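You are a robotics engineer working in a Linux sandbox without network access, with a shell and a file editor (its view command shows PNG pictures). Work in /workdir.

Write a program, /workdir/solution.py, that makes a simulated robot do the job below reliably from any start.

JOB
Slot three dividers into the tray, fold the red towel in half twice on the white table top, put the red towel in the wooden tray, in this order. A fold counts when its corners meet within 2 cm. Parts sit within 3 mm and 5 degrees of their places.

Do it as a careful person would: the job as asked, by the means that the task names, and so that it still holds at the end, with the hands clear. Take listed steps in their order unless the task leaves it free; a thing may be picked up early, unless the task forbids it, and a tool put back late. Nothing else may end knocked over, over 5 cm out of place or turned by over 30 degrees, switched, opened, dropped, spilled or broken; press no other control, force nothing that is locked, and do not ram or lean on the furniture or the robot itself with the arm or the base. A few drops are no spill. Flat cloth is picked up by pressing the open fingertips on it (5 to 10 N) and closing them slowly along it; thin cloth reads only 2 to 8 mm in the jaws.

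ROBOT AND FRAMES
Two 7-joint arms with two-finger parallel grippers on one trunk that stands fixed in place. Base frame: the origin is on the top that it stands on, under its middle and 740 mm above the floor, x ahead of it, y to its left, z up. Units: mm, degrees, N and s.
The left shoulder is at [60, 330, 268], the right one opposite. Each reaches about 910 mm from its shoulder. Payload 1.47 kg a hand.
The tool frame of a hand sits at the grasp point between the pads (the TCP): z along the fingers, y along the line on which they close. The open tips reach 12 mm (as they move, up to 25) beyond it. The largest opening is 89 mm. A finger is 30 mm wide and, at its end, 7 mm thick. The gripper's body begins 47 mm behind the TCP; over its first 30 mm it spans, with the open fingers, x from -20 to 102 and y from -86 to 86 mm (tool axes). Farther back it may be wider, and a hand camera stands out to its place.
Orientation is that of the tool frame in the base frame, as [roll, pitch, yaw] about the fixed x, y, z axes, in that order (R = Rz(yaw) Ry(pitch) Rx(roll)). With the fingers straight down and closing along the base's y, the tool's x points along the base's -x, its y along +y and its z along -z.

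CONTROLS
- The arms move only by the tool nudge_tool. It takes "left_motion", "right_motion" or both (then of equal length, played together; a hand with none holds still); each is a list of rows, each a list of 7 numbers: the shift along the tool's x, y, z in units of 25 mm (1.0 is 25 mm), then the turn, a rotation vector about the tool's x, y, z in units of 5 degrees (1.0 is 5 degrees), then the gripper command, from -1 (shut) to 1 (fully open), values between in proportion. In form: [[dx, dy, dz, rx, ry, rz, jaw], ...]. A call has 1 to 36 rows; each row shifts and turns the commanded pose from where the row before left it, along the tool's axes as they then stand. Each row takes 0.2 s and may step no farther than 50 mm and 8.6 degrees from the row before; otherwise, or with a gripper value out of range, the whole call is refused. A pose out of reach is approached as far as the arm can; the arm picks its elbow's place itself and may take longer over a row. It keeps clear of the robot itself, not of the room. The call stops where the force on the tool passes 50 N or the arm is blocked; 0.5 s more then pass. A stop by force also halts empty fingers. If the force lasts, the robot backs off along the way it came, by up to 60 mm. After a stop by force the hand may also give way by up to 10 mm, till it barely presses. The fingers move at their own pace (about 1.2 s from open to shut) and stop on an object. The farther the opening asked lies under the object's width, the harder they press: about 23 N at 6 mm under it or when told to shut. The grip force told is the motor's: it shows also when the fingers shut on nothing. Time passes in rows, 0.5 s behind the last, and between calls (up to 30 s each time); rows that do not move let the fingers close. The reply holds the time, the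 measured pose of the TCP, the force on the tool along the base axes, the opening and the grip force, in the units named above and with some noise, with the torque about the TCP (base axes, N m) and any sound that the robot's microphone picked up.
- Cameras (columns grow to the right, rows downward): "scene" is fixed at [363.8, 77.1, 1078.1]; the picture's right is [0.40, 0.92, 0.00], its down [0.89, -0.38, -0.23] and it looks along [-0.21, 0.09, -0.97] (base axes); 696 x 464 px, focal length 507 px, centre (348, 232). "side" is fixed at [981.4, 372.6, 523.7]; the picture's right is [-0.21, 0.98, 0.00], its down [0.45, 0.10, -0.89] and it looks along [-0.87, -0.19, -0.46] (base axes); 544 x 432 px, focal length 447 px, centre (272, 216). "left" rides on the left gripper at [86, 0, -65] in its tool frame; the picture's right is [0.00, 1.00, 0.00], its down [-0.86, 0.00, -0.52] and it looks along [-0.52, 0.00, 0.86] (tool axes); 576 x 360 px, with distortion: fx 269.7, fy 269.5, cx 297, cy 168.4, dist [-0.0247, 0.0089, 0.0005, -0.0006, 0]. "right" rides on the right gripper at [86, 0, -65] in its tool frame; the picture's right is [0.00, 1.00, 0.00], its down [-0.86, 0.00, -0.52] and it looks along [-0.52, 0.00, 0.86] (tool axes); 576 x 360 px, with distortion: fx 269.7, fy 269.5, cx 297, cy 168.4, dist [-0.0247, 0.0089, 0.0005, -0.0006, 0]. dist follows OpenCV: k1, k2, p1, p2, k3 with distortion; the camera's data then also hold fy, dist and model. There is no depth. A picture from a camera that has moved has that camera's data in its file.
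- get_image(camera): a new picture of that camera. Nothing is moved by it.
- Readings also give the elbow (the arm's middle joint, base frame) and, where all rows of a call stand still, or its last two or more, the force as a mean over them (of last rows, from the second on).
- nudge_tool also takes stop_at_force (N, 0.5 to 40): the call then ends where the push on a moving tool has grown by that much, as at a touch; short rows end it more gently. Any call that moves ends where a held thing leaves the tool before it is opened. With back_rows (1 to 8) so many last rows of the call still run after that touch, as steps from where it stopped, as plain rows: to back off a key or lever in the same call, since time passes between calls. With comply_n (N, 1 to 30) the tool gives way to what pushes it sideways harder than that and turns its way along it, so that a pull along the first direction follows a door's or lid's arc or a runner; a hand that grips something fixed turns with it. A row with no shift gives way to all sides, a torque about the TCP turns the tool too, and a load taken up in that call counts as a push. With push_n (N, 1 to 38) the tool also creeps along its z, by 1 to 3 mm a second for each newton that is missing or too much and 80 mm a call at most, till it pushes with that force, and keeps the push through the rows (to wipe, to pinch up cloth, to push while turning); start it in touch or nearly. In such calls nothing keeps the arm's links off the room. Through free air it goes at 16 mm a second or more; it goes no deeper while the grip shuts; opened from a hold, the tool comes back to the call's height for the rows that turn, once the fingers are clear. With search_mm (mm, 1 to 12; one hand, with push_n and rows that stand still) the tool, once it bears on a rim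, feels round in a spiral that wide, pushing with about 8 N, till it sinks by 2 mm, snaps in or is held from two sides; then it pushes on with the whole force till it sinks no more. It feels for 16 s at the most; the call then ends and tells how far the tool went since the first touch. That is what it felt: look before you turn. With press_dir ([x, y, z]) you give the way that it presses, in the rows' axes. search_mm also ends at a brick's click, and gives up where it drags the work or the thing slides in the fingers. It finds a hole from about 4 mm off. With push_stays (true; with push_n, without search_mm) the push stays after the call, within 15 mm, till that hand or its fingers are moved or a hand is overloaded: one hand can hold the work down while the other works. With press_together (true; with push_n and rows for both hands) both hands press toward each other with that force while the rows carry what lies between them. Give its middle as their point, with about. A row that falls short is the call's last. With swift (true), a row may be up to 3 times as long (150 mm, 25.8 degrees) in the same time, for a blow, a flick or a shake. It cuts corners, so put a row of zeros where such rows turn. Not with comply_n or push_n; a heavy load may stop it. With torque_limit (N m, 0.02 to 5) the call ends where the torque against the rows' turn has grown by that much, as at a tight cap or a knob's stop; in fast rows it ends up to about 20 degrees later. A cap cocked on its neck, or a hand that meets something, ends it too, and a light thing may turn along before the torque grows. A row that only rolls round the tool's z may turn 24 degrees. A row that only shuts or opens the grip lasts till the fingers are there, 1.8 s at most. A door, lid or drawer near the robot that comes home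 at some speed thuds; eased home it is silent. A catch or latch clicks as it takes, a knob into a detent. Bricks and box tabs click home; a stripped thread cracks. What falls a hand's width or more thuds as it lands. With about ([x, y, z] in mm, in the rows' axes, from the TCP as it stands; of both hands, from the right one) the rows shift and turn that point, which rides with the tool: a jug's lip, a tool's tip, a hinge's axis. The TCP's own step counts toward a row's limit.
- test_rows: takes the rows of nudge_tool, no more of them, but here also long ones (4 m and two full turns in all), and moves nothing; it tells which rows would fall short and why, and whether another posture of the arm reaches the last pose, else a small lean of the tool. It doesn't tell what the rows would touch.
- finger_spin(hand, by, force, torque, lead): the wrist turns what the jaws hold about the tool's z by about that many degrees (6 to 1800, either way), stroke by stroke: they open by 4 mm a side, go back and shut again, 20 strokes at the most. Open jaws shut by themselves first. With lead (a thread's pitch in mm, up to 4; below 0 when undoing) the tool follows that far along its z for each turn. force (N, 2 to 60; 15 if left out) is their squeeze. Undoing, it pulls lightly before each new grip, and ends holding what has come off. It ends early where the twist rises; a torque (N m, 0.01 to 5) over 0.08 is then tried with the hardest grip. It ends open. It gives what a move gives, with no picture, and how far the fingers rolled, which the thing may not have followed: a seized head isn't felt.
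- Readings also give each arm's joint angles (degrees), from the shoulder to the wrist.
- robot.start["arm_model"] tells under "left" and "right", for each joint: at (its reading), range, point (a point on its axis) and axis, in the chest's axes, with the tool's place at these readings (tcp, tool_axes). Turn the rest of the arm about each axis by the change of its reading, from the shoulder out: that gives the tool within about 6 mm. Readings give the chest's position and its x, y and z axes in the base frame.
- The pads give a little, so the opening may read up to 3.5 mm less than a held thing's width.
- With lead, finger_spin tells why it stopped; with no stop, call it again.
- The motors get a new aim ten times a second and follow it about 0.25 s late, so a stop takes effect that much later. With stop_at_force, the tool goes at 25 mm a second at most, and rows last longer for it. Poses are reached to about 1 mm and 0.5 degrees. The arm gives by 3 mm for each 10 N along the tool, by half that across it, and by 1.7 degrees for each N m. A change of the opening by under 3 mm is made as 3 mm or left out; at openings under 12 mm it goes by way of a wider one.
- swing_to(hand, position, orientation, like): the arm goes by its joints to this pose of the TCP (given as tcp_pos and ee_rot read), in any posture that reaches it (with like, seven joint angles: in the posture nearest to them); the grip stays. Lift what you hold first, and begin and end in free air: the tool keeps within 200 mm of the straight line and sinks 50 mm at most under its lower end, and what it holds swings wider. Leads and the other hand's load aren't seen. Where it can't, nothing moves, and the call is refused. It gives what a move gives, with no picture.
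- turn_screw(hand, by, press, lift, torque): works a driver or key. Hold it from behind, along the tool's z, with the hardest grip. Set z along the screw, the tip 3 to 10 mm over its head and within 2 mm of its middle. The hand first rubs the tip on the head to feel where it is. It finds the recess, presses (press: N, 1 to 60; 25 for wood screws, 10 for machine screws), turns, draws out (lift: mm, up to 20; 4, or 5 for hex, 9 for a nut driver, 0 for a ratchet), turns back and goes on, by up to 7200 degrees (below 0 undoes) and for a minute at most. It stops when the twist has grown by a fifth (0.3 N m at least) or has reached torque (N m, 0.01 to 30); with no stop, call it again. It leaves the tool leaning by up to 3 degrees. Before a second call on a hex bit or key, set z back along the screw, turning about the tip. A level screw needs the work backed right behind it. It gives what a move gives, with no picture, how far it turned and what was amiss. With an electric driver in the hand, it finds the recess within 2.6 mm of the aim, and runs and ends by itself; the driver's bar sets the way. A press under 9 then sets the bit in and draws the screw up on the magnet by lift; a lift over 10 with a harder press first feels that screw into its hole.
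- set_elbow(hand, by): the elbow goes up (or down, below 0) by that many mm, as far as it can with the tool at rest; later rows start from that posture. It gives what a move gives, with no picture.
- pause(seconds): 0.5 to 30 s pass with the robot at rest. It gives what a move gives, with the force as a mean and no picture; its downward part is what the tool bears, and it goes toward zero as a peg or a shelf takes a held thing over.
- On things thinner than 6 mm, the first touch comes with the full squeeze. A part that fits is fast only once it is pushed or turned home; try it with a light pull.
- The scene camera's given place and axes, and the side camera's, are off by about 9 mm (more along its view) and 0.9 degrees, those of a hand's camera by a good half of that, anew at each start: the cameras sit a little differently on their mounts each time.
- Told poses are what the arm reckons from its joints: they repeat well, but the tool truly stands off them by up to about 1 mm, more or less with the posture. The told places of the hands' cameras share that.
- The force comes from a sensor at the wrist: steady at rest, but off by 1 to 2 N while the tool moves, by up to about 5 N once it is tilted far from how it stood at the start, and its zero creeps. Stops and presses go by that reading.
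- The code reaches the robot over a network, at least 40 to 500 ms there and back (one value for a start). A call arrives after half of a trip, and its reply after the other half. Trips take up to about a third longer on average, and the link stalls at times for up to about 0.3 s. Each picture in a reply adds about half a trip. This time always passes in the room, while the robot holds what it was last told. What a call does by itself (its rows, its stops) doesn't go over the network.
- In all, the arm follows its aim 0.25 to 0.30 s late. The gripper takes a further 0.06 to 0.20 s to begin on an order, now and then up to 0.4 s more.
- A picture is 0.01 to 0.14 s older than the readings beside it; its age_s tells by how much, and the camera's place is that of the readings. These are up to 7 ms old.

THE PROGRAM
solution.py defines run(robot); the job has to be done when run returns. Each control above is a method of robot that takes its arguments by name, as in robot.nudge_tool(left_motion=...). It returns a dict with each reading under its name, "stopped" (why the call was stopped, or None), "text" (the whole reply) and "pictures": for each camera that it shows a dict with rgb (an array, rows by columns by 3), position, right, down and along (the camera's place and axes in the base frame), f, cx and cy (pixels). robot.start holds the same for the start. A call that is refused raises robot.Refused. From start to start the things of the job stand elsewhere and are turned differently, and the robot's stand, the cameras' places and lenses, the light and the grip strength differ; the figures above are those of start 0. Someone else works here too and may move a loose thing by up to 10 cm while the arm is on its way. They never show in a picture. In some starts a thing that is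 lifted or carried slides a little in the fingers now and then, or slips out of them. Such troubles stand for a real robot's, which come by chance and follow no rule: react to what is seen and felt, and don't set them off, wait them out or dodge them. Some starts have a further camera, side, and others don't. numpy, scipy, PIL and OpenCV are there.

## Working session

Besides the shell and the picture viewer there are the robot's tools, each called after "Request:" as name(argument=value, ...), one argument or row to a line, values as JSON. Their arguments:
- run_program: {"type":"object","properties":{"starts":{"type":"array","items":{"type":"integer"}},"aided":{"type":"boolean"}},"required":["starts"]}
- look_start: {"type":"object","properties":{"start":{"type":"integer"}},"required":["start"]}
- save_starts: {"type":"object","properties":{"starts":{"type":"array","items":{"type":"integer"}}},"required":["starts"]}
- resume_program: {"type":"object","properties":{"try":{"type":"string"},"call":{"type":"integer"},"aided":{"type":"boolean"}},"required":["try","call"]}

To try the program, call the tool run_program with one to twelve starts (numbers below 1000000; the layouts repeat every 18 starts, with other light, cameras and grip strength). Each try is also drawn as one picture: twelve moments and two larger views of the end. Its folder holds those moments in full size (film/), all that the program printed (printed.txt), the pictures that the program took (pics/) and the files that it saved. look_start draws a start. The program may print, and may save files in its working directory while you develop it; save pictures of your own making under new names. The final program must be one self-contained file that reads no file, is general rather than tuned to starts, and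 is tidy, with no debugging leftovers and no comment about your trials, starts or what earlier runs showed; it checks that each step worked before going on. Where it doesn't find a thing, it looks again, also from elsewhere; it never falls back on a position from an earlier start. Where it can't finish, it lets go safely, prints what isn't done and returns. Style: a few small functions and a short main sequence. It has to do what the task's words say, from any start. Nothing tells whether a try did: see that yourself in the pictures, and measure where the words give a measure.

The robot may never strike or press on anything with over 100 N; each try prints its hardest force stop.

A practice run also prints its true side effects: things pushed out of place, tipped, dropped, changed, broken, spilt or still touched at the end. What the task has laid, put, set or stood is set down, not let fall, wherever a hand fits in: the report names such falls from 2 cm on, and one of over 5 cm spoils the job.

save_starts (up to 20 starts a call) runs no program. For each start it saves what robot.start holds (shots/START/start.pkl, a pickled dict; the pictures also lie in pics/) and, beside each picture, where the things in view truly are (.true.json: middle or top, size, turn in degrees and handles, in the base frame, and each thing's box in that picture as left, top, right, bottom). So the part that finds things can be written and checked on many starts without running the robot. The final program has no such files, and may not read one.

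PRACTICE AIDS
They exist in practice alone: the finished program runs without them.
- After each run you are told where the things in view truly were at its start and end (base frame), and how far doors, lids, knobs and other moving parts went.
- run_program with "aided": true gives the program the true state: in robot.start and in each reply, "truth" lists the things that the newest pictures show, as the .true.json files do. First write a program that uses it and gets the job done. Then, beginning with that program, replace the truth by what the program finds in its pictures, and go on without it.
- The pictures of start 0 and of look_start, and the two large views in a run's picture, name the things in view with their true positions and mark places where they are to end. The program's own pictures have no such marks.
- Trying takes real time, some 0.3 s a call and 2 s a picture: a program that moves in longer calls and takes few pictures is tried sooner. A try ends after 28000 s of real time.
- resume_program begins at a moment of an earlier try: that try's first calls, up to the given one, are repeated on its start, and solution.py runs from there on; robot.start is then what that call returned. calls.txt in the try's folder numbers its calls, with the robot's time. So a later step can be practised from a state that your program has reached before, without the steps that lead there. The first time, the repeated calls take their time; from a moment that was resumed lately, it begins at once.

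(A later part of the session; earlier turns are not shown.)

View /workdir/view/a.png

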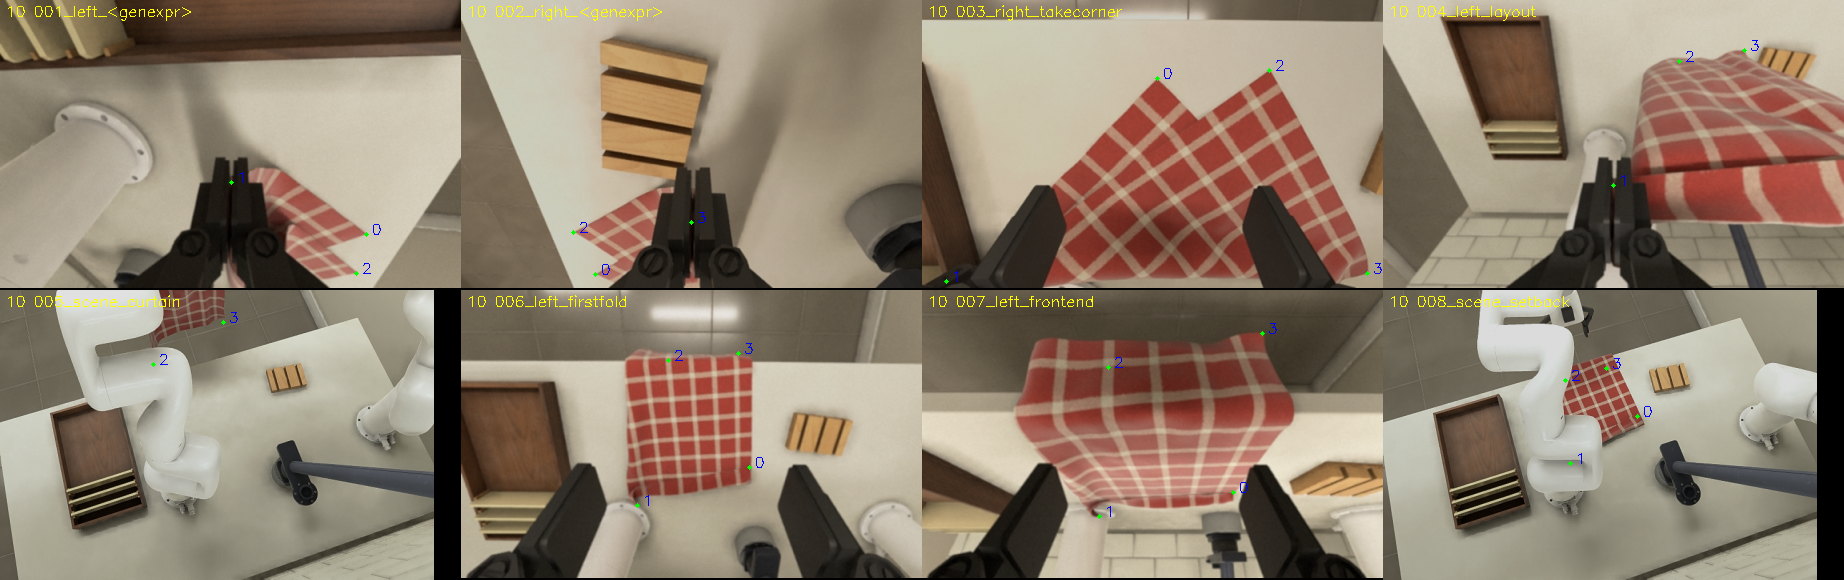

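```bash
cd /workdir; ls dev; wc -l dev/*.py | tail -50; cat dev/tow.py
```

```text
base.py
cam.py
dbg.py
div.py
dv.py
e1.py
e10.py
e11.py
e12.py
e13.py
e14.py
e15.py
e2.py
e3.py
e4.py
e5.py
e6.py
e7.py
e8.py
e9.py
ed.py
geo.py
l7.py
last.sh
lg.py
lib0.py
lib1.py
lib1_old.py
mk.sh
mont.py
mounts.pkl
oc.py
ov.py
ov2.py
packs.pkl
sl.sh
sv.py
t1.py
t10.py
t11.py
t12.py
t13.py
t14.py
t15.py
t16.py
t17.py
t18.py
t19.py
t2.py
t20.py
t21.py
t22.py
t23.py
t24.py
t3.py
t4.py
t5.py
t6.py
t7.py
t8.py
t9.py
tc.py
tl.sh
tow.py
tow0.py
tow1.py
tow2.py
tow3.py
tow4.py
tow5.py
tow6.py
tow7.py
tv.py
tv3.py
tv5.py
tv6.py
tv_old.py
var.json
vis0.py
vis1.py
x1.py
x10.py
x11.py
x12.py
x13.py
x14.py
x15.py
x16.py
x17.py
x18.py
x19.py
x2.py
x20.py
x21.py
x22.py
x23.py
x24.py
x25.py
x26.py
x27.py
x3.py
x4.py
x5.py
x6.py
x7.py
x8.py
x9.py
xf.py
xi.py
xl.py
xp.py
xr.py
xr2.py
xs.py
zz.py
   270 dev/tow1.py
   246 dev/tow2.py
   344 dev/tow3.py
   342 dev/tow4.py
   340 dev/tow5.py
   360 dev/tow6.py
   356 dev/tow7.py
   160 dev/tv.py
   136 dev/tv3.py
   145 dev/tv5.py
   145 dev/tv6.py
    88 dev/tv_old.py
    72 dev/vis0.py
    86 dev/vis1.py
    25 dev/x1.py
    37 dev/x10.py
    16 dev/x11.py
    20 dev/x12.py
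    16 dev/x13.py
    19 dev/x14.py
     6 dev/x15.py
     9 dev/x16.py
    16 dev/x17.py
    28 dev/x18.py
    14 dev/x19.py
    19 dev/x2.py
     9 dev/x20.py
    42 dev/x21.py
    48 dev/x22.py
     9 dev/x23.py
    31 dev/x24.py
    15 dev/x25.py
    23 dev/x26.py
    14 dev/x27.py
    23 dev/x3.py
    46 dev/x4.py
    14 dev/x5.py
    27 dev/x6.py
     7 dev/x7.py
    19 dev/x8.py
    25 dev/x9.py
    31 dev/xf.py
    29 dev/xi.py
    23 dev/xl.py
    36 dev/xp.py
    60 dev/xr.py
    65 dev/xr2.py
    24 dev/xs.py
     8 dev/zz.py
  6512 total


# ---------------------------------------------------------------- handling the towel
# `side` is 1 where the tray stands on the left and -1 where it stands on the right.
MIDDLE = 150.       # of the free part of the table, toward the tray


def abreast(x, middle, span, z, splay=85.):
    """Poses of both hands side by side, their camera sides turned outward by `splay` (one angle, or one for each)."""
    return {hand: [x, middle + SIDE[hand] * span / 2, z, SIDE[hand] * angle] for hand, angle in zip(HANDS, splay * np.ones(2))}


def carry(rig, waypoints, step=14.):
    """Move the hands that hold the towel through waypoints."""
    for goals in waypoints:
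        need(rig.move(goals, step) and all(map(rig.holds, goals)), 'the towel slipped or was out of reach')


def pinch(rig, spots, span, force, toward=(0., 0.), roll=0., most=OPEN):
    """Press open fingertips on the cloth and close them along it; `spots` gives x, y, heading and maybe pitch for each hand."""
    def at(z):
        return {hand: np.r_[spot[:2], z, np.r_[spot[2:], 0][:2], roll * np.dot(toward, unit(spot[2] + 90))] for hand, spot in spots.items()}

    for hand in spots:
        rig.jaw[hand] = span
        rig.swing(hand, at(120)[hand])
    need(rig.move(at(48), 25), 'the hand did not reach the towel')
    rig.move(at(8), 4, stop_at_force=4)
    rig.grip(dict.fromkeys(spots, span), 4, push_n=force)
    if rig.grip(dict.fromkeys(spots, 0), 13, np.multiply(toward, span / 2 - 2), 1.3 * roll, push_n=force):
        rig.grip(dict.fromkeys(spots, 0), 3, push_n=force)
    show(rig, 'closed') #D
    for _ in range(3):
        jammed = [hand for hand in spots if rig.read(hand, 'gripper_width') > most]
        if jammed:
            rig.move({hand: rig.pose(hand) + [0, 0, 3, 0, 0, 0] for hand in jammed})
            rig.grip(dict.fromkeys(jammed, 23), 3, np.multiply(toward, 6))
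            rig.grip(dict.fromkeys(jammed, 23), 3, push_n=force)
            rig.grip(dict.fromkeys(jammed, 0), 6, np.multiply(toward, -5), push_n=force)
            show(rig, 'again') #D
    rig.move({hand: np.r_[rig.pose(hand)[:2], pose[2:5]] for hand, pose in at(48).items()}, 8)
    show(rig, 'pinched') #D
    return all(map(rig.holds, spots))


def stretch(rig, middle, span, most, height, splay=85.):
    """Lift the towel with both hands and part them until it is taut; gives their distance."""
    def pull():
        return (rig.read('right', 'wrist_force')[1] - rig.read('left', 'wrist_force')[1]) / 2

    carry(rig, [abreast(350, middle, span, height, splay)], 25)
    slack = pull()
    while span < most and pull() < slack + .8:
        span += 6
        carry(rig, [abreast(350, middle, span, height, splay)])
    show(rig, f'taut {span}') #D
    return span - 6


def find_towel(rig, side):
    """A point well inside the towel, wherever it lies."""
    near, far = HANDS[::side]
    for hand, spot in ((near, [400, 150 * side]), (near, [330, 520 * side]), (far, [400, -250 * side])):
        rig.park(OTHER[hand])
        try:
            outline = np.float32(towel_outline(rig.look(hand, spot, 450), 12))
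        except Setback:
            continue
        spots = [p for p in grid(np.arange(0, 560, 10), np.arange(-700, 700, 10)).reshape(-1, 2) if np.linalg.norm(p - SHOULDER[near]) > 210]
        return max(spots, key=lambda p: cv2.pointPolygonTest(outline, p, True))
    raise Setback('the towel is not in view')


def take_up(rig, side):
    """Get the towel into one hand, from any state."""
    near, far = HANDS[::side]
    if len(rig.holders()) == 2:
        back = max(0, min(rig.pose(hand)[0] for hand in HANDS) - 320)
        rig.move({hand: rig.pose(hand) - np.eye(6)[0] * back for hand in HANDS}, 20)
        rig.grip({far: OPEN})
    for hand in (far, near):
        rig.shift(hand, max(180, rig.pose(hand)[2]))
    if rig.holders():
        return
    xy = find_towel(rig, side)
    heading = bearing(xy - SHOULDER[near])
    rig.park(far)
    rig.swing(near, [*xy, 130, heading])
    for z in (52, 42):
        rig.grip({near: 50})
        rig.move({near: [*xy, z, heading]}, 15)
        rig.grip({near: 0})
        show(rig, 'heap') #D
        if rig.holds(near):
            return
    need(pinch(rig, {near: [*xy, heading]}, 70, 8), 'the towel was not caught')


def hang(rig, hand, axis, twisted=0.):
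    carry(rig, [{hand: [*axis, 690, bearing(axis - SHOULDER[hand]) + twisted, 20]}], 30)


def take_lowest(rig, hand, axis, misses):
    """Take the lowest tip of the hanging towel between the pads; gives its height, or None."""
    def view(heading, height):
        rig.swing(hand, [*(axis + 170 * unit(heading)), height, heading, -60])
        return rig.picture(hand)

    headings, twists = SIDE[hand] * np.array([97, 76, 55]), np.roll([0, 65, -65, 30, -30], -2 * misses)
    hang(rig, OTHER[hand], axis, twists[0] * SIDE[hand])
    pic = view(headings[1], 360)
    rays = hanging_tips(pic)
    if not len(rays):
        return None
    height = pic.position[2] + rays[0, 2] / np.linalg.norm(rays[0, :2]) * np.linalg.norm(axis - pic.position[:2])
    for i, widest in enumerate((33, 48, 48)):
        if i:
            hang(rig, OTHER[hand], axis, twists[i] * SIDE[hand])
            rig.call('pause', seconds=3.)
        found = lowest_tip([view(heading, np.clip(height + 75, 260, 500)) for heading in headings], axis)
        log('lowest', found) #D
        if found:
            tip, ahead = found[0], unit(headings)[0]
            widths = np.where((tip[0] + 340 * ahead < 570) & (tip[0] + 200 * ahead > 275), found[1], 99)
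            if min(widths) < widest:
                break
    if not found:
        return None
    heading = headings[np.argmin(widths)]
    rig.move({hand: [*(tip[:2] + 90 * unit(heading)), tip[2] + 10, heading, -90]})
    rig.move({hand: [*(tip[:2] + 5 * unit(heading)), tip[2] + 10, heading, -90]}, 25)
    rig.grip({hand: 0})
    rig.shift(hand, tip[2] + 40, 20)
    show(rig, 'air') #D
    return tip[2] if rig.holds(hand) else None


def take_diagonal(rig, side):
    """Pass the towel from hand to hand by its lowest tip until two opposite corners are held; gives their distance."""
    axis, misses = np.array([310, 70 * side]), 0
    for _ in range(8):
        need(rig.holders(), 'the towel slipped')
        holder = rig.holders()[0]
        helper = OTHER[holder]
        rig.grip({helper: OPEN})
        rig.park(helper)
        rig.shift(holder, max(250, rig.pose(holder)[2]))
        height = take_lowest(rig, helper, axis, misses)
        if height is None:
            misses += 1
            continue
        length = 690 - height
        log('length', length) #D
        if length > 485:
            return length - 12
        rig.move(abreast(340, axis[1], length - 20, 450), 30)
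        rig.move({holder: [340, axis[1] + SIDE[holder] * .35 * length, 450 - .3 * length, 85 * SIDE[holder]],
                  helper: [340, axis[1] - SIDE[holder] * .35 * length, 450 + .3 * length, 85 * SIDE[helper]]}, 30)
        if rig.holds(helper):
            rig.grip({holder: OPEN})
    raise Setback('two opposite corners were not caught')


def let_go(rig, hands, middle):
    rig.grip(dict.fromkeys(hands, 60))
    rig.move({hand: abreast(280, middle, 420, 260, 45)[hand] for hand in hands})


def take_corner(rig, hand, middle, end):
    """Pinch the trailing corner on one hand's side (`end`), with the pleat along its short edge; gives its name, or None."""
    for opening, force, flaw in ((40, 7, 1.4), (46, 9, 1.7), (52, 10, 1.7)):
        corner = trailing_corner(rig.look(hand, [400, middle + 60 * SIDE[end]], 240, 0, 15), middle, SIDE[end])
        log('corner', corner) #D
        if corner.flaw > flaw:
            return None
        heading = wrap(corner.inward + 180 - 45 * SIDE[end])
        inset = np.array([20, 10 + opening / 2]) + .7 * max(0, corner.gap - 5)
        if pinch(rig, {hand: [*(corner.point - quadrant(heading) @ (inset * [1, SIDE[end]])), heading]}, opening, force):
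            return corner.name


def take_edge(rig, side):
    """Get the ends of a short edge into the hands; gives the name of each hand's corner and the hand whose tip was taken in the air.

    Drawn onto the table by a diagonal, the towel trails its other two corners flat. The far hand is to hold an even corner:
    those stick out a little and stay flat, as the second fold needs it.
    """
    (near, far), middle = HANDS[::side], 140 * side
    for _ in range(5):
        take_up(rig, side)
        span = take_diagonal(rig, side)
        carry(rig, [abreast(350, middle, span - 34, 400)], 25)
        carry(rig, [abreast(x, middle, span, z) for x, z in ((545, 305), (300, 172), (260, 130))], 18)
        seen = min((trailing_corner(rig.picture(hand), middle, SIDE[hand]) for hand in HANDS), key=lambda corner: corner.flaw)
        log('prelook', seen) #D
        keeper, taker = (far, near) if seen.name % 2 else (near, far)
        carry(rig, [abreast(195, middle, span, 75)], 18)
        let_go(rig, [taker], middle)
        name = take_corner(rig, taker, middle, keeper)
        if name is not None and name % 2 == (taker == near):
            return {taker: name, keeper: name ^ 1}, keeper
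        let_go(rig, [keeper], middle)
        if name is None:
            take_corner(rig, taker, middle, taker)
    raise Setback('a short edge was not caught')


def lay_out(rig, middle, keeper):
    """Lay the towel, held by a short edge, flat on the table; a twist at the keeper's tip is first wound out by its wrist."""
    twisted, outward = np.array(HANDS) == keeper, SIDE[keeper]
    carry(rig, [abreast(350, middle, 200, 200, 70)], 25)
    span = stretch(rig, middle, 234, 318, 480, np.where(twisted, 0, 85))
    need(span < 312, 'a long edge was taken for a short one')
    x, y = hem_corner(rig.picture(keeper), rig.pose(keeper), outward) - rig.pose(OTHER[keeper])[:2]
    splay = np.where(twisted, np.clip(bearing([y * outward - 190, x]) / .3, -130, 110), 85)
    log('hem', x, y, splay) #D
    span = stretch(rig, middle, span - 36, 318, 480, splay)
    carry(rig, [abreast(550, middle, span, 462, splay)], 20)
    rig.call('pause', seconds=1.5)
    truth(rig, 'curtain') #D
    carry(rig, [abreast(x, middle, span, z, splay) for x, z in ((545, 420), (190, 70))], 28)
    let_go(rig, HANDS, middle)


def front_end(rig, hand, pic, middle):
    """How far ahead the laid towel reaches, counting a part that hangs over the table's edge."""
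    def front(pic):
        outline = towel_outline(pic)
        return outline[np.abs(outline[:, 1] - middle) < 25, 0].max(initial=0)

    x = front(pic)
    beyond = pick(pic.colour[0], pic.project(lifted(grid([x + 20], middle + np.arange(-60, 60, 10)), 0)))
    log('front', x, np.median(beyond)) #D
    if np.median(beyond) > -.4 or x > 490:
        return x
    seeming = np.clip(front(rig.look(hand, [x + 155, middle], 115, 0, -25)) - x, 0, 100)
    log('seeming', seeming) #D
    return x + 115 * seeming / (155 - seeming) - 7


def first_fold(rig, side, names):
    """Pinch the middles of both long edges, lift the towel so that its halves hang together, and lay it down."""
    near, far = HANDS[::side]
    middle = MIDDLE * side
    rig.park(far)
    pic = rig.look(near, [460, middle], 450, 0, 14)
    outline = towel_outline(pic)
    across = outline[np.abs(outline[:, 0] - 400) < 20, 1].mean()
    ends = stripe_ends(pic, outline, np.array([front_end(rig, near, pic, across) - LONG / 2, across]))
    heading, width = bearing(ends['left'] - ends['right']) - 90, np.linalg.norm(ends['left'] - ends['right']) + 45
    log('ends', ends, heading, width) #D
    need(-45 < width - SHORT < 28 and abs(heading) < 15, 'the towel did not lie flat')
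    spots = {hand: [*(end + unit(heading) * (4 if names[hand] > 1 else -4)), heading + 90 * SIDE[hand]] for hand, end in ends.items()}
    rig.swing(near, abreast(280, middle, 420, 260, 45)[near])
    need(pinch(rig, spots, 46, 8), 'the long edges were not caught')
    span = stretch(rig, middle, 265, 300, 270)
    carry(rig, [abreast(515, middle, span, 250)])
    rig.call('pause', seconds=2.)
    truth(rig, 'double') #D
    carry(rig, [abreast(x, middle, span, z) for x, z in ((295, 130), (220, 40))])
    let_go(rig, HANDS, middle)


def second_fold(rig, side):
    """Pinch both ends of the doubled towel's far edge and lay that edge on the near one."""
    near, far = HANDS[::side]
    out, inset, pitch, tilt = {near: -1, far: 1}, {near: 8, far: 40}, {near: 0, far: -10}, {near: .5, far: 1}
    rig.park(far)
    outline = towel_outline(rig.look(near, [380, MIDDLE * side], 360), 3)
    centre, heading, size, filled = rectangle(outline)
    log('rect', centre, heading, size, filled) #D
    need(np.all(np.abs(size - [LONG / 2, SHORT + 5]) < [11, 18]) and filled > .95, 'the first fold was not true')
    ends = {hand: outer_corner(outline, np.diag([out[hand], -side])) for hand in out}
    spots = {hand: [*(ends[hand] + [-inset[hand] * out[hand], 18 * side]), 90 - 90 * out[hand], pitch[hand]] for hand in out}
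    need(pinch(rig, spots, 44, 7, (0, side), 3.5, 7.5), 'the doubled edge was not caught')
    span, reach = rig.pose(far)[0] - rig.pose(near)[0], ends[far][0] - rig.pose(far)[0]
    bite = np.mean([(rig.pose(hand)[1] - ends[hand][1]) * side for hand in out])
    aim = {near: np.array([208., 190 * side]), far: np.array([208. + span, 190 * side])}

    def at(short, z, roll=0):
        return {hand: [*(aim[hand] - [0, short * side]), z, 90 - 90 * out[hand], pitch[hand], -roll * side * out[hand] * tilt[hand]] for hand in out}

    carry(rig, [at(180, 95)])
    behind = (rig.pose(far)[:2] - towel_outline(rig.picture(far)))
    log('behind', (behind[np.abs(behind[:, 0]) < 50, 1] * side).max(initial=0)) #D
    need((behind[np.abs(behind[:, 0]) < 50, 1] * side).max(initial=0) < 35, 'the lower layer was left behind')
    carry(rig, [at(200, 162), at(162, 135), at(100, 85)])
    seen = {hand: outer_corner(towel_outline(rig.picture(hand)), np.diag([out[hand], side])) for hand in out}
    log('seen', seen, 'bite', bite) #D
    need(abs(seen[far][1] - aim[far][1]) < 60, 'the doubled towel did not lie flat')
    aim = {far: seen[far] - [reach, 0], near: np.array([seen[far][0] - reach - span, seen[near][1]])}
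    carry(rig, [at(bite + 16, 58, 15), at(bite - 8, 38, 25)], 8)
    rig.grip(dict.fromkeys(HANDS, 30), 3)
    rig.move(at(bite - 12, 85, 10), 10)
    rig.move(at(90, 220))
    rig.park(far)


def see_packet(rig, side, spot, z, name, heading=0.):
    """The twice folded towel, with corner `name` on top, as seen from above a spot."""
    pic = rig.look(HANDS[::side][0], spot + 62 * unit(heading), 340, heading)
    centre, heading, size, filled = rectangle(towel_outline(pic, z))
    packet = Packet(centre, heading, size, filled, *corner_stack(pic, quadrant(heading) * [1, side], name, z + 3))
    log('packet', *packet) #D
    return packet


def smooth_corner(rig, side, name):
    """Stroke the edge that the fingers have turned back flat again; gives the packet as it lies then."""
    hand, packet = HANDS[::side][0], see_packet(rig, side, np.array([320, 125 * side]), 6, name)
    for inside, behind, tip in ((55, 64, 9), (12, 45, 7.5)):
        ways = quadrant(packet.heading) * [1, side]
        rig.jaw[hand] = 0
        rig.swing(hand, [*(packet.corner - ways @ [inside, behind]), 100, packet.heading])
        rig.grip({hand: 0})
        for across, z, step in ((-behind, 25.5 + tip, 16), (40, 25.5 + tip, 8), (40, 80, 20)):
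            rig.move({hand: [*(packet.corner + ways @ [-inside, across]), z, packet.heading]}, step)
        packet = see_packet(rig, side, packet.centre, 6, name)
        if packet.short[1] < 8 and packet.flaw < 1:
            break
    return packet


def is_neat(packet, slack):
    """Whether a packet is a quarter of the towel with its corners together; a `slack` over 1 eases the limits."""
    misfit = np.abs(packet.size - [207, 159]) / [14, 10]
    return max(*misfit, (1 - packet.filled) / .05, np.linalg.norm(packet.short) / 12, packet.flaw) < slack


def fold_towel(rig, side):
    """Fold the towel twice on the table; gives the packet and the name of the corner that lies on top."""
    names, keeper = take_edge(rig, side)
    log('names', names, _C[0]) #D
    lay_out(rig, MIDDLE * side, keeper)
    first_fold(rig, side, names)
    second_fold(rig, side)
    top = names[HANDS[::side][1]]
    return smooth_corner(rig, side, top), top


def stow_towel(rig, tray, packet, name):
    """Take the folded towel by the end that has no corners and draw it in over the tray's front, so that it trails flat."""
    side = int(np.sign(tray.middle[1]))
    hand, place, ahead = HANDS[::side][0], tray.middle - 52 * unit(tray.heading), heading_near(tray.heading, 0)
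    heading, onward = packet.heading, unit(packet.heading)
    spot = packet.centre - (packet.size[0] / 2 - 38) * onward
    need(pinch(rig, {hand: [*spot, heading + 90 * side]}, 56, 10, onward), 'the folded towel was not caught')

    def at(x, z):
        return {hand: [*(place + x * unit(ahead)), z, ahead + 90 * side]}

    front = (tray.middle - place) @ unit(ahead) + 230
    carry(rig, [{hand: [*(spot + x * onward), z, heading + 90 * side]} for x, z in ((50, 130), (140, 250))])
    truth(rig, 'hanging') #D
    carry(rig, [{hand: [place[0] + front, 300 * side, 280, 90 * side]}, at(front, 280), at(front, 220)], 20)
    carry(rig, [at(92, 165), at(17, 100), at(-38, 48)], 12)
    rig.move(at(-38, 25), 4, stop_at_force=3)
    truth(rig, 'laid') #D
    rig.grip({hand: 56}, 10, -24 * unit(ahead), push_n=4)
    rig.shift(hand, 130, 14)
    return see_packet(rig, side, place, 12, name, 90 * side)
```

```bash
cd /workdir; cat dev/lib1.py; cat dev/tv.py
```

```text
from collections import namedtuple
from functools import cached_property
from itertools import chain, product

import numpy as np
import cv2
from scipy.ndimage import gaussian_filter1d, map_coordinates, minimum_filter1d
from scipy.optimize import least_squares
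from scipy.spatial.transform import Rotation

HANDS = ('left', 'right')
SHOULDER = {'left': np.array([60., 330.]), 'right': np.array([60., -330.])}
OTHER = {'left': 'right', 'right': 'left'}
SIDE = {'left': 1, 'right': -1}
OPEN = 89.


class Setback(Exception):
    """A step that didn't work out."""


def need(condition, otherwise):
    if not condition:
        raise Setback(otherwise)


def wrap(angle, period=360.):
    return (angle + period / 2) % period - period / 2


def heading_near(line, heading):
    """Of a line's two ways, the one nearer to a heading."""
    return heading + wrap(line - heading, 180)


def bearing(v):
    return np.degrees(np.arctan2(v[1], v[0]))


def unit(angle):
    return np.array([np.cos(np.radians(angle)), np.sin(np.radians(angle))])


def quadrant(angle):
    """A way and the way to its left, as columns."""
    return unit(angle + np.array([0, 90]))


def attitude(heading, pitch=0., roll=0.):
    """Tool axes: fingers down, camera side toward `heading`, fingers swung that way by `pitch` and to its left by `roll`."""
    return Rotation.from_euler('ZXY', [heading, 180 + roll, pitch], degrees=True).as_matrix()


def angles_of(axes):
    heading, roll, pitch = Rotation.from_matrix(axes @ attitude(0)).as_euler('ZXY', degrees=True)
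    return np.array([heading, -pitch, roll])


def full(pose):
    return np.r_[pose, 0., 0.][:6]


def lean(hand, point):
    """Outward tilt of the tool for points that an upright tool doesn't reach."""
    v = point[:2] - SHOULDER[hand]
    beyond = max(0., np.hypot(np.hypot(*v) - 76, point[2] - 22) - 625)
    within = max(0., np.interp(point[2], [40, 160], [215, 290]) - np.hypot(*v)) * min(1., 1.3 * unit(bearing(v))[0] ** 2)
    return Rotation.from_rotvec(np.r_[unit(bearing(v) - 90), 0] * (.28 * beyond - .2 * within), degrees=True).as_matrix()


def tool_axes(hand, pose):
    return lean(hand, pose) @ attitude(*pose[3:])


def pose_of(hand, point, axes):
    return np.r_[point, angles_of(lean(hand, point).T @ axes)]


class Rig:
    def __init__(self, robot):
        self.robot, self.state = robot, robot.start
        self.jaw = {hand: OPEN for hand in HANDS}
        self.mount = {}

    def call(self, name, **args):
        try:
            reply = getattr(self.robot, name)(**args)
        except self.robot.Refused as refusal:
            raise Setback(f'the robot refused a move: {refusal}')
        if 't' in reply:
            self.state = reply
        return reply

    def read(self, hand, what):
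        return np.array(self.state[f'{hand}_{what}'], float)

    def holds(self, hand):
        return self.jaw[hand] == 0 and self.read(hand, 'gripper_width') > .45

    def holders(self):
        return [hand for hand in HANDS if self.holds(hand)]

    def axes(self, hand):
        return Rotation.from_euler('xyz', self.read(hand, 'ee_rot'), degrees=True).as_matrix()

    def pose(self, hand):
        """[x, y, z, heading, pitch, roll]"""
        return pose_of(hand, self.read(hand, 'tcp_pos'), self.axes(hand))

    def polar(self, hand, pose):
        v = pose[:2] - SHOULDER[hand]
        return np.array([np.hypot(*v), bearing(v), pose[2], wrap(pose[3] - bearing(v)), *pose[4:]])

    def path(self, hand, goal, arc, n):
        a, b = self.polar(hand, self.pose(hand)), self.polar(hand, goal)
        s = np.linspace(0, 1, n + 1)[:, None]
        q = a + (b - a) * s
        xy = SHOULDER[hand] + q[:, :1] * unit(q[:, 1]).T if arc else self.pose(hand)[:2] * (1 - s) + goal[:2] * s
        return np.c_[xy, q[:, 2], q[:, 1] + q[:, 3], q[:, 4:]]

    def follow(self, paths, **options):
        """Run the hands through lists of poses, in step."""
        frames = {hand: [(self.read(hand, 'tcp_pos'), self.axes(hand))] + [(pose[:3], tool_axes(hand, pose)) for pose in path]
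                  for hand, path in paths.items()}
        legs = [[(q - p, R, Rotation.from_matrix(R.T @ Q).as_rotvec(degrees=True)) for (p, R), (q, Q) in zip(f, f[1:])]
                for f in frames.values()]
        rows = []
        for leg in zip(*legs):
            n = int(max(max(np.linalg.norm(shift) / 49, np.linalg.norm(spin) / 8.4) for shift, _, spin in leg)) + 1
            rows += [[np.r_[shift @ R @ turn(spin * i / n) / 25 / n, spin / 5 / n, 2 * self.jaw[hand] / OPEN - 1].tolist()
                      for hand, (shift, R, spin) in zip(paths, leg)] for i in range(n)]
        for i in range(0, len(rows), 36):
            motions = {f'{hand}_motion': list(motion) for hand, motion in zip(paths, zip(*rows[i:i + 36]))}
            stopped = self.call('nudge_tool', **motions, **options)['stopped']
            if stopped:
                return stopped

    def move(self, goals, step=45., arc=False, **options):
        """Move hands to their goals together, straight or round their shoulders; tells whether they got there."""
        goals = {hand: full(goal) for hand, goal in goals.items()}
        for _ in range(3):
            legs = np.concatenate([np.diff(self.path(hand, goal, arc, 20), axis=0) for hand, goal in goals.items()])
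            n = int(20 * max(np.linalg.norm(legs[:, :3], axis=1).max() / step, np.abs(legs[:, 3:]).sum(1).max() / 7.5)) + 1
            holding = self.holders()
            stopped = self.follow({hand: self.path(hand, goal, arc, n)[1:] for hand, goal in goals.items()}, **options)
            if not stopped or 'left the tool' not in stopped or self.holders() != holding:
                break
        return not stopped and all(np.linalg.norm(self.pose(hand)[:3] - goal[:3]) < 15 for hand, goal in goals.items())

    def shift(self, hand, z, step=30., **options):
        pose = self.pose(hand)
        pose[2] = z
        return self.move({hand: pose}, step, **options)

    def posture(self, hand, pose):
        """Joint angles for a pose, with the elbow in the upright plane through the shoulder."""
        model = self.robot.start['arm_model'][hand]
        points, axes = np.array(model['point']), np.array(model['axis'])
        target = pose[:3] - self.robot.start['chest position']

        def miss(free):
            turns = Rotation.from_rotvec(axes * (np.insert(free, 2, 0) - model['at'])[:, None], degrees=True).as_matrix()
            p, R = np.array(model['tcp']), np.array(model['tool_axes']).T
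            for point, turn in zip(points[::-1], turns[::-1]):
                p, R = point + turn @ (p - point), turn @ R
            return np.r_[p - target, 100 * (R - tool_axes(hand, pose)).ravel()]

        sign = -axes[0, 2]
        _, azimuth, _, twist = self.polar(hand, pose)[:4]
        return np.insert(least_squares(miss, [-sign * azimuth, -10, 130, 0, 60, sign * twist]).x, 2, 0)

    def swing(self, hand, goal, spin=0.):
        """Go to a pose by the joints, or straight in from the free middle; `spin` turns the shoulder under an upright upper arm."""
        def reached(pose):
            angles = Rotation.from_matrix(tool_axes(hand, pose)).as_euler('xyz', degrees=True)
            like = self.posture(hand, pose) + spin * np.array([1, 0, -1, 0, 0, 0, 0])
            try:
                return self.call('swing_to', hand=hand, position=pose[:3].tolist(), orientation=angles.tolist(), like=like.tolist())
            except Setback:
                log('REFUSED', hand, pose) #D
                return None

        goal = full(goal)
        sweep = abs(self.polar(hand, goal)[1] - self.polar(hand, self.pose(hand))[1])
        if not all(map(reached, self.path(hand, goal, True, int(sweep // 70) + 1)[1:])):
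            if goal[1] * SIDE[hand] < 0:
                reached(np.r_[270, .35 * goal[1], max(goal[2], 170), goal[3:]])
            self.move({hand: goal}, arc=goal[1] * SIDE[hand] > 0, stop_at_force=10)

    def grip(self, openings, rows=1, drift=(0., 0.), roll=0., **options):
        """Set the jaws, while the hands shift by `drift` on the level and the fingers swing that way by `roll`."""
        motions = {}
        for hand, opening in openings.items():
            shift = np.r_[drift, 0] @ self.axes(hand) / 25 / rows
            steps = np.linspace(self.jaw[hand], opening, rows + 1)[1:]
            motions[f'{hand}_motion'] = [np.r_[shift, roll * np.sign(shift[1]) / 5 / rows, 0, 0, 2 * s / OPEN - 1].tolist() for s in steps]
            self.jaw[hand] = opening
        return self.call('nudge_tool', **motions, **options)['stopped']

    def calibrate(self):
        """Park the hands and find out how their cameras sit."""
        for hand in sorted(HANDS, key=lambda hand: -SIDE[hand] * self.pose(hand)[1]):
            self.park(hand)
            self.mount[hand] = find_mount([shot['pictures'][hand] for shot in (self.robot.start, self.call('get_image', camera=hand))])[0]

    def picture(self, hand):
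        data = self.call('get_image', camera=hand)['pictures'][hand]
        tool, mount = np.array([data['right'], data['down'], data['along']]).T @ LENS_AXES, self.mount[hand]
        return Picture(data, self.read(hand, 'tcp_pos') + tool @ (LENS_AT + mount[:3]), LENS_AXES @ (tool @ turn(mount[3:])).T)

    def look(self, hand, spot, height, heading=0., pitch=12.):
        """Picture from `height` above `spot`, between the open fingers."""
        if self.jaw[hand] != OPEN:
            self.grip({hand: OPEN})
        self.swing(hand, [*(np.r_[spot[:2], height] - attitude(heading, pitch) @ LENS_AT), heading, pitch])
        return self.picture(hand)

    def park(self, hand):
        self.swing(hand, [*(SHOULDER[hand] + 300 * unit(30 * SIDE[hand])), 400, 0, 10])

    def stand_clear(self, hand):
        """Park with the upper arm upright, which leaves the most room beside the arm's foot."""
        pose = [*(SHOULDER[hand] + 460 * unit(20 * SIDE[hand])), 440, 20 * SIDE[hand]]
        if np.linalg.norm(self.pose(hand)[:3] - pose[:3]) > 10:
            self.swing(hand, pose, 85 * SIDE[hand])


# ---------------------------------------------------------------- seeing the towel
LONG, SHORT, CHECK = 430., 320., 45.
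MARGINS = ((39, 29), (39, 19), (29, 19), (29, 29))    # per corner: first stripe along its long and its short edge
Corner = namedtuple('Corner', 'point inward name flaw gap')
Packet = namedtuple('Packet', 'centre heading size filled corner short flaw')


def lifted(xy, z):
    return np.concatenate([xy, np.full(np.shape(xy)[:-1] + (1,), z)], -1)


def grid(xs, ys):
    return np.stack(np.meshgrid(xs, ys, indexing='ij'), -1).astype(float)


def redness(pic, xy, z=2.):
    _, red, yellow = pic.colour
    return pick(red - yellow * .8, pic.project(lifted(xy, z)))


def towel_outline(pic, z=2.):
    """The towel's outline at height z, a point every millimetre."""
    xy = grid(np.arange(-100, 650, 1.), np.arange(-760, 760, 1.))
    mask = (redness(pic, xy, z) > .42).astype(np.uint8)
    mask = cv2.morphologyEx(mask, cv2.MORPH_OPEN, np.ones((3, 3)))
    mask = cv2.morphologyEx(mask, cv2.MORPH_CLOSE, cv2.getStructuringElement(cv2.MORPH_ELLIPSE, (23, 23)))
    contours = [c for c in cv2.findContours(mask, cv2.RETR_EXTERNAL, cv2.CHAIN_APPROX_NONE)[0] if cv2.contourArea(c) > 900]
    need(contours, 'the towel is not in view')
    contour = max(contours, key=cv2.contourArea)[:, 0]
    points = gaussian_filter1d(xy[contour[:, 1], contour[:, 0]], 1., axis=0, mode='wrap')
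    way = np.r_[0, np.cumsum(np.linalg.norm(np.diff(points, axis=0), axis=1))]
    points = np.stack([np.interp(np.arange(way[-1]), way, c) for c in points.T], 1)
    return points[::int(np.sign(cv2.contourArea(points.astype(np.float32), True)))]


def tips(outline, arm=30):
    """The outline's sharp convex points, each with the bearing that leads inward."""
    behind, ahead = np.roll(outline, arm, 0) - outline, np.roll(outline, -arm, 0) - outline
    angle = (bearing(behind.T) - bearing(ahead.T)) % 360
    sharp = (angle == minimum_filter1d(angle, arm + 5, mode='wrap')) & (angle < 135)
    return zip(outline[sharp], (bearing(ahead.T) + angle / 2)[sharp])


def plaid(s, first):
    """Redness at distance s inside an edge whose first stripe lies at `first`."""
    return (.25 + .75 * np.clip((np.abs(wrap(s - first, CHECK)) - 5.2) / 4 + .5, 0, 1)) * np.clip(s / 3 + .5, 0, 1)


def trailing_corner(pic, middle, side):
    """Of the outline's tips that point ahead on one side of the middle, the best match of a corner; `flaw` is under 1 for a true one."""
    s, wide = np.arange(-14, 72., 2), np.arange(-52, 86., 2)
    mask = np.float32((s[:, None] + s > 30) | (np.minimum(s[:, None], s) < -2))
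    kinds = [(name, np.float32(np.outer(*[plaid(s, first) for first in margins[::-side]]))) for name, margins in enumerate(MARGINS)]
    outline, found = towel_outline(pic), [Corner(None, 0, 0, np.inf, 0)]
    for tip, inward in tips(outline):
        for angle in inward + np.arange(-26, 27, 2) if tip[0] > 280 and -15 < (tip[1] - middle) * side < 170 and unit(inward)[0] < -.4 else ():
            ways = quadrant(angle - 45).T
            patch = np.nan_to_num(redness(pic, tip + grid(wide, wide) @ ways), nan=.6)
            patch = np.float32(np.clip(patch / max(.5, np.percentile(patch[30:, 30:], 80)), 0, 1))
            power = cv2.matchTemplate(patch ** 2, mask, cv2.TM_CCORR)
            for name, pattern in kinds:
                errors = power - 2 * cv2.matchTemplate(patch, pattern * mask, cv2.TM_CCORR) + np.sum(pattern ** 2 * mask)
                error, _, at, _ = cv2.minMaxLoc(errors)
                point = tip + (2 * np.array(at[::-1]) + wide[0] - s[0]) @ ways
                found.append(Corner(point, wrap(angle), name, np.sqrt(max(error, 0) / mask.sum()) / .15,
                                    np.linalg.norm(outline - point, axis=1).min()))
    return min(found, key=lambda corner: corner.flaw)


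def red_mask(pic, least=.45):
    """The largest red patch of a picture, with its pale stripes filled in; `least` is the redness that counts toward its size."""
    _, red, yellow = pic.colour
    red = cv2.medianBlur(red - 1.2 * np.maximum(yellow, 0), 3)
    mask = cv2.morphologyEx(np.uint8(red > .13), cv2.MORPH_CLOSE, cv2.getStructuringElement(cv2.MORPH_ELLIPSE, (11, 11)))
    labels = cv2.connectedComponents(mask)[1]
    sizes = np.bincount(labels[red > least], minlength=1)
    sizes[0] = 200
    return (labels == sizes.argmax()) & (mask > 0)


def hanging_tips(pic):
    """Rays to the lowest points of the towel, lowest first, in a picture that is upside down."""
    mask = red_mask(pic)
    rows = gaussian_filter1d(np.where(mask.any(0), mask.argmax(0), 360.), .7) + 1e-6 * np.arange(mask.shape[1])
    columns = np.flatnonzero((rows == minimum_filter1d(rows, 25)) & mask.any(0))
    pixels = sorted(((u, mask[:, u].argmax()) for u in columns), key=lambda pixel: pixel[1])[:4]
    return pic.rays(pixels) if pixels else []


def lowest_tip(pics, axis):
    """The lowest tip of a towel that hangs about an upright axis, and how wide it looks in each picture; or None."""
    points = [meeting([pic.position for pic in pics], rays) for rays in product(*map(hanging_tips, pics))]
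    points = [(tip[2] + 5 * miss, tip) for tip, miss in points if miss < 12 and np.linalg.norm(tip[:2] - axis) < 140]
    if not points:
        return None
    tip = min(points, key=lambda point: point[0])[1]
    across = np.arange(-45, 46.)[:, None]
    return tip, [np.nansum(pick(np.float32(red_mask(pic)), pic.project(tip + [0, 0, 25] + across * pic.axes[0]))) for pic in pics]


def hem_corner(pic, pose, side):
    """Where the towel's lower corner hangs on one side, as seen by the hand at `pose` that holds the corner above it."""
    s = np.arange(-150, 151, 2)
    xy = pose[:2] + grid(s, s)
    xy = xy[pick(np.float32(red_mask(pic, .15)), pic.project(lifted(xy, pose[2] - 400))) > .5]
    need(len(xy), 'the towel did not hang open')
    return xy[np.argmax(xy @ (unit(pose[3]) + [0, 1.2 * side]))]


def stripe_place(profile, s):
    """Where a profile of redness, sampled at the places s, has its pale stripes; and how clear they are."""
    wave = np.mean((np.mean(profile) - profile) * np.exp(2j * np.pi * s / CHECK)) / np.mean(profile)
    return np.angle(wave) / 2 / np.pi * CHECK, abs(wave)


def stripe_ends(pic, outline, point):
    """For each hand, where the cross stripe nearest to a point comes within 20 mm of the towel's long edge on that side."""
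    def centred(at):
        s = np.arange(-CHECK, CHECK)
        place, clear = stripe_place(redness(pic, at + grid(s, np.arange(-15, 16, 3))).mean(1), s)
        log('stripe', at, place, clear) #D
        need(clear > .08, 'the towel did not lie flat')
        return at + [place, 0]

    ends = dict.fromkeys(HANDS, centred(point))
    for hand, _ in product(HANDS, range(9)):
        room = cv2.pointPolygonTest(np.float32(outline), ends[hand], True) - 20
        ends[hand] = centred(ends[hand] + [0, SIDE[hand] * min(room, 25)])
    return ends


def outer_corner(outline, ways):
    """Where the outline's outermost edges toward two ways (columns) meet."""
    way = outline @ ways
    tip = way[way.sum(1).argmax()]
    return ways @ np.percentile(way[np.linalg.norm(way - tip, axis=1) < 35], 85, axis=0)


def rectangle(outline):
    """Middle, heading and size of the smallest rectangle round an outline, and the share of it that is filled."""
    heading = wrap(cv2.minAreaRect(np.float32(outline))[2], 90)
    low, high = np.percentile(outline @ quadrant(heading), [8, 92], axis=0)
    return quadrant(heading) @ (low + high) / 2, heading, high - low, cv2.contourArea(np.float32(outline)) / np.prod(high - low)


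def corner_stack(pic, ways, name, z):
    """The folded towel's outer corner toward two ways (columns), how far short of it corner `name` lies on top, and its flaw there."""
    way = towel_outline(pic, z) @ ways
    tip = way[way.sum(1).argmax()]
    edges = way[np.linalg.norm(way - tip, axis=1) < 35].max(0)
    s, wide = np.arange(3, 76., 1.5), np.arange(-6, 100., 1.5)
    pattern, found = np.float32(np.outer(*[plaid(s, first) for first in MARGINS[name]])), []
    for angle in range(-10, 11, 2):
        patch = np.nan_to_num(redness(pic, (edges - grid(wide, wide) @ quadrant(angle).T) @ ways.T, z))
        patch = np.float32(np.clip(patch / max(.4, np.percentile(patch, 70)), 0, 1))
        error, _, at, _ = cv2.minMaxLoc(cv2.matchTemplate(patch, pattern, cv2.TM_SQDIFF))
        found.append((quadrant(angle) @ (1.5 * np.array(at[::-1]) + wide[0] - s[0]), np.sqrt(max(error, 0) / pattern.size) / .2))
    return ways @ edges, *min(found, key=lambda match: match[1])
```

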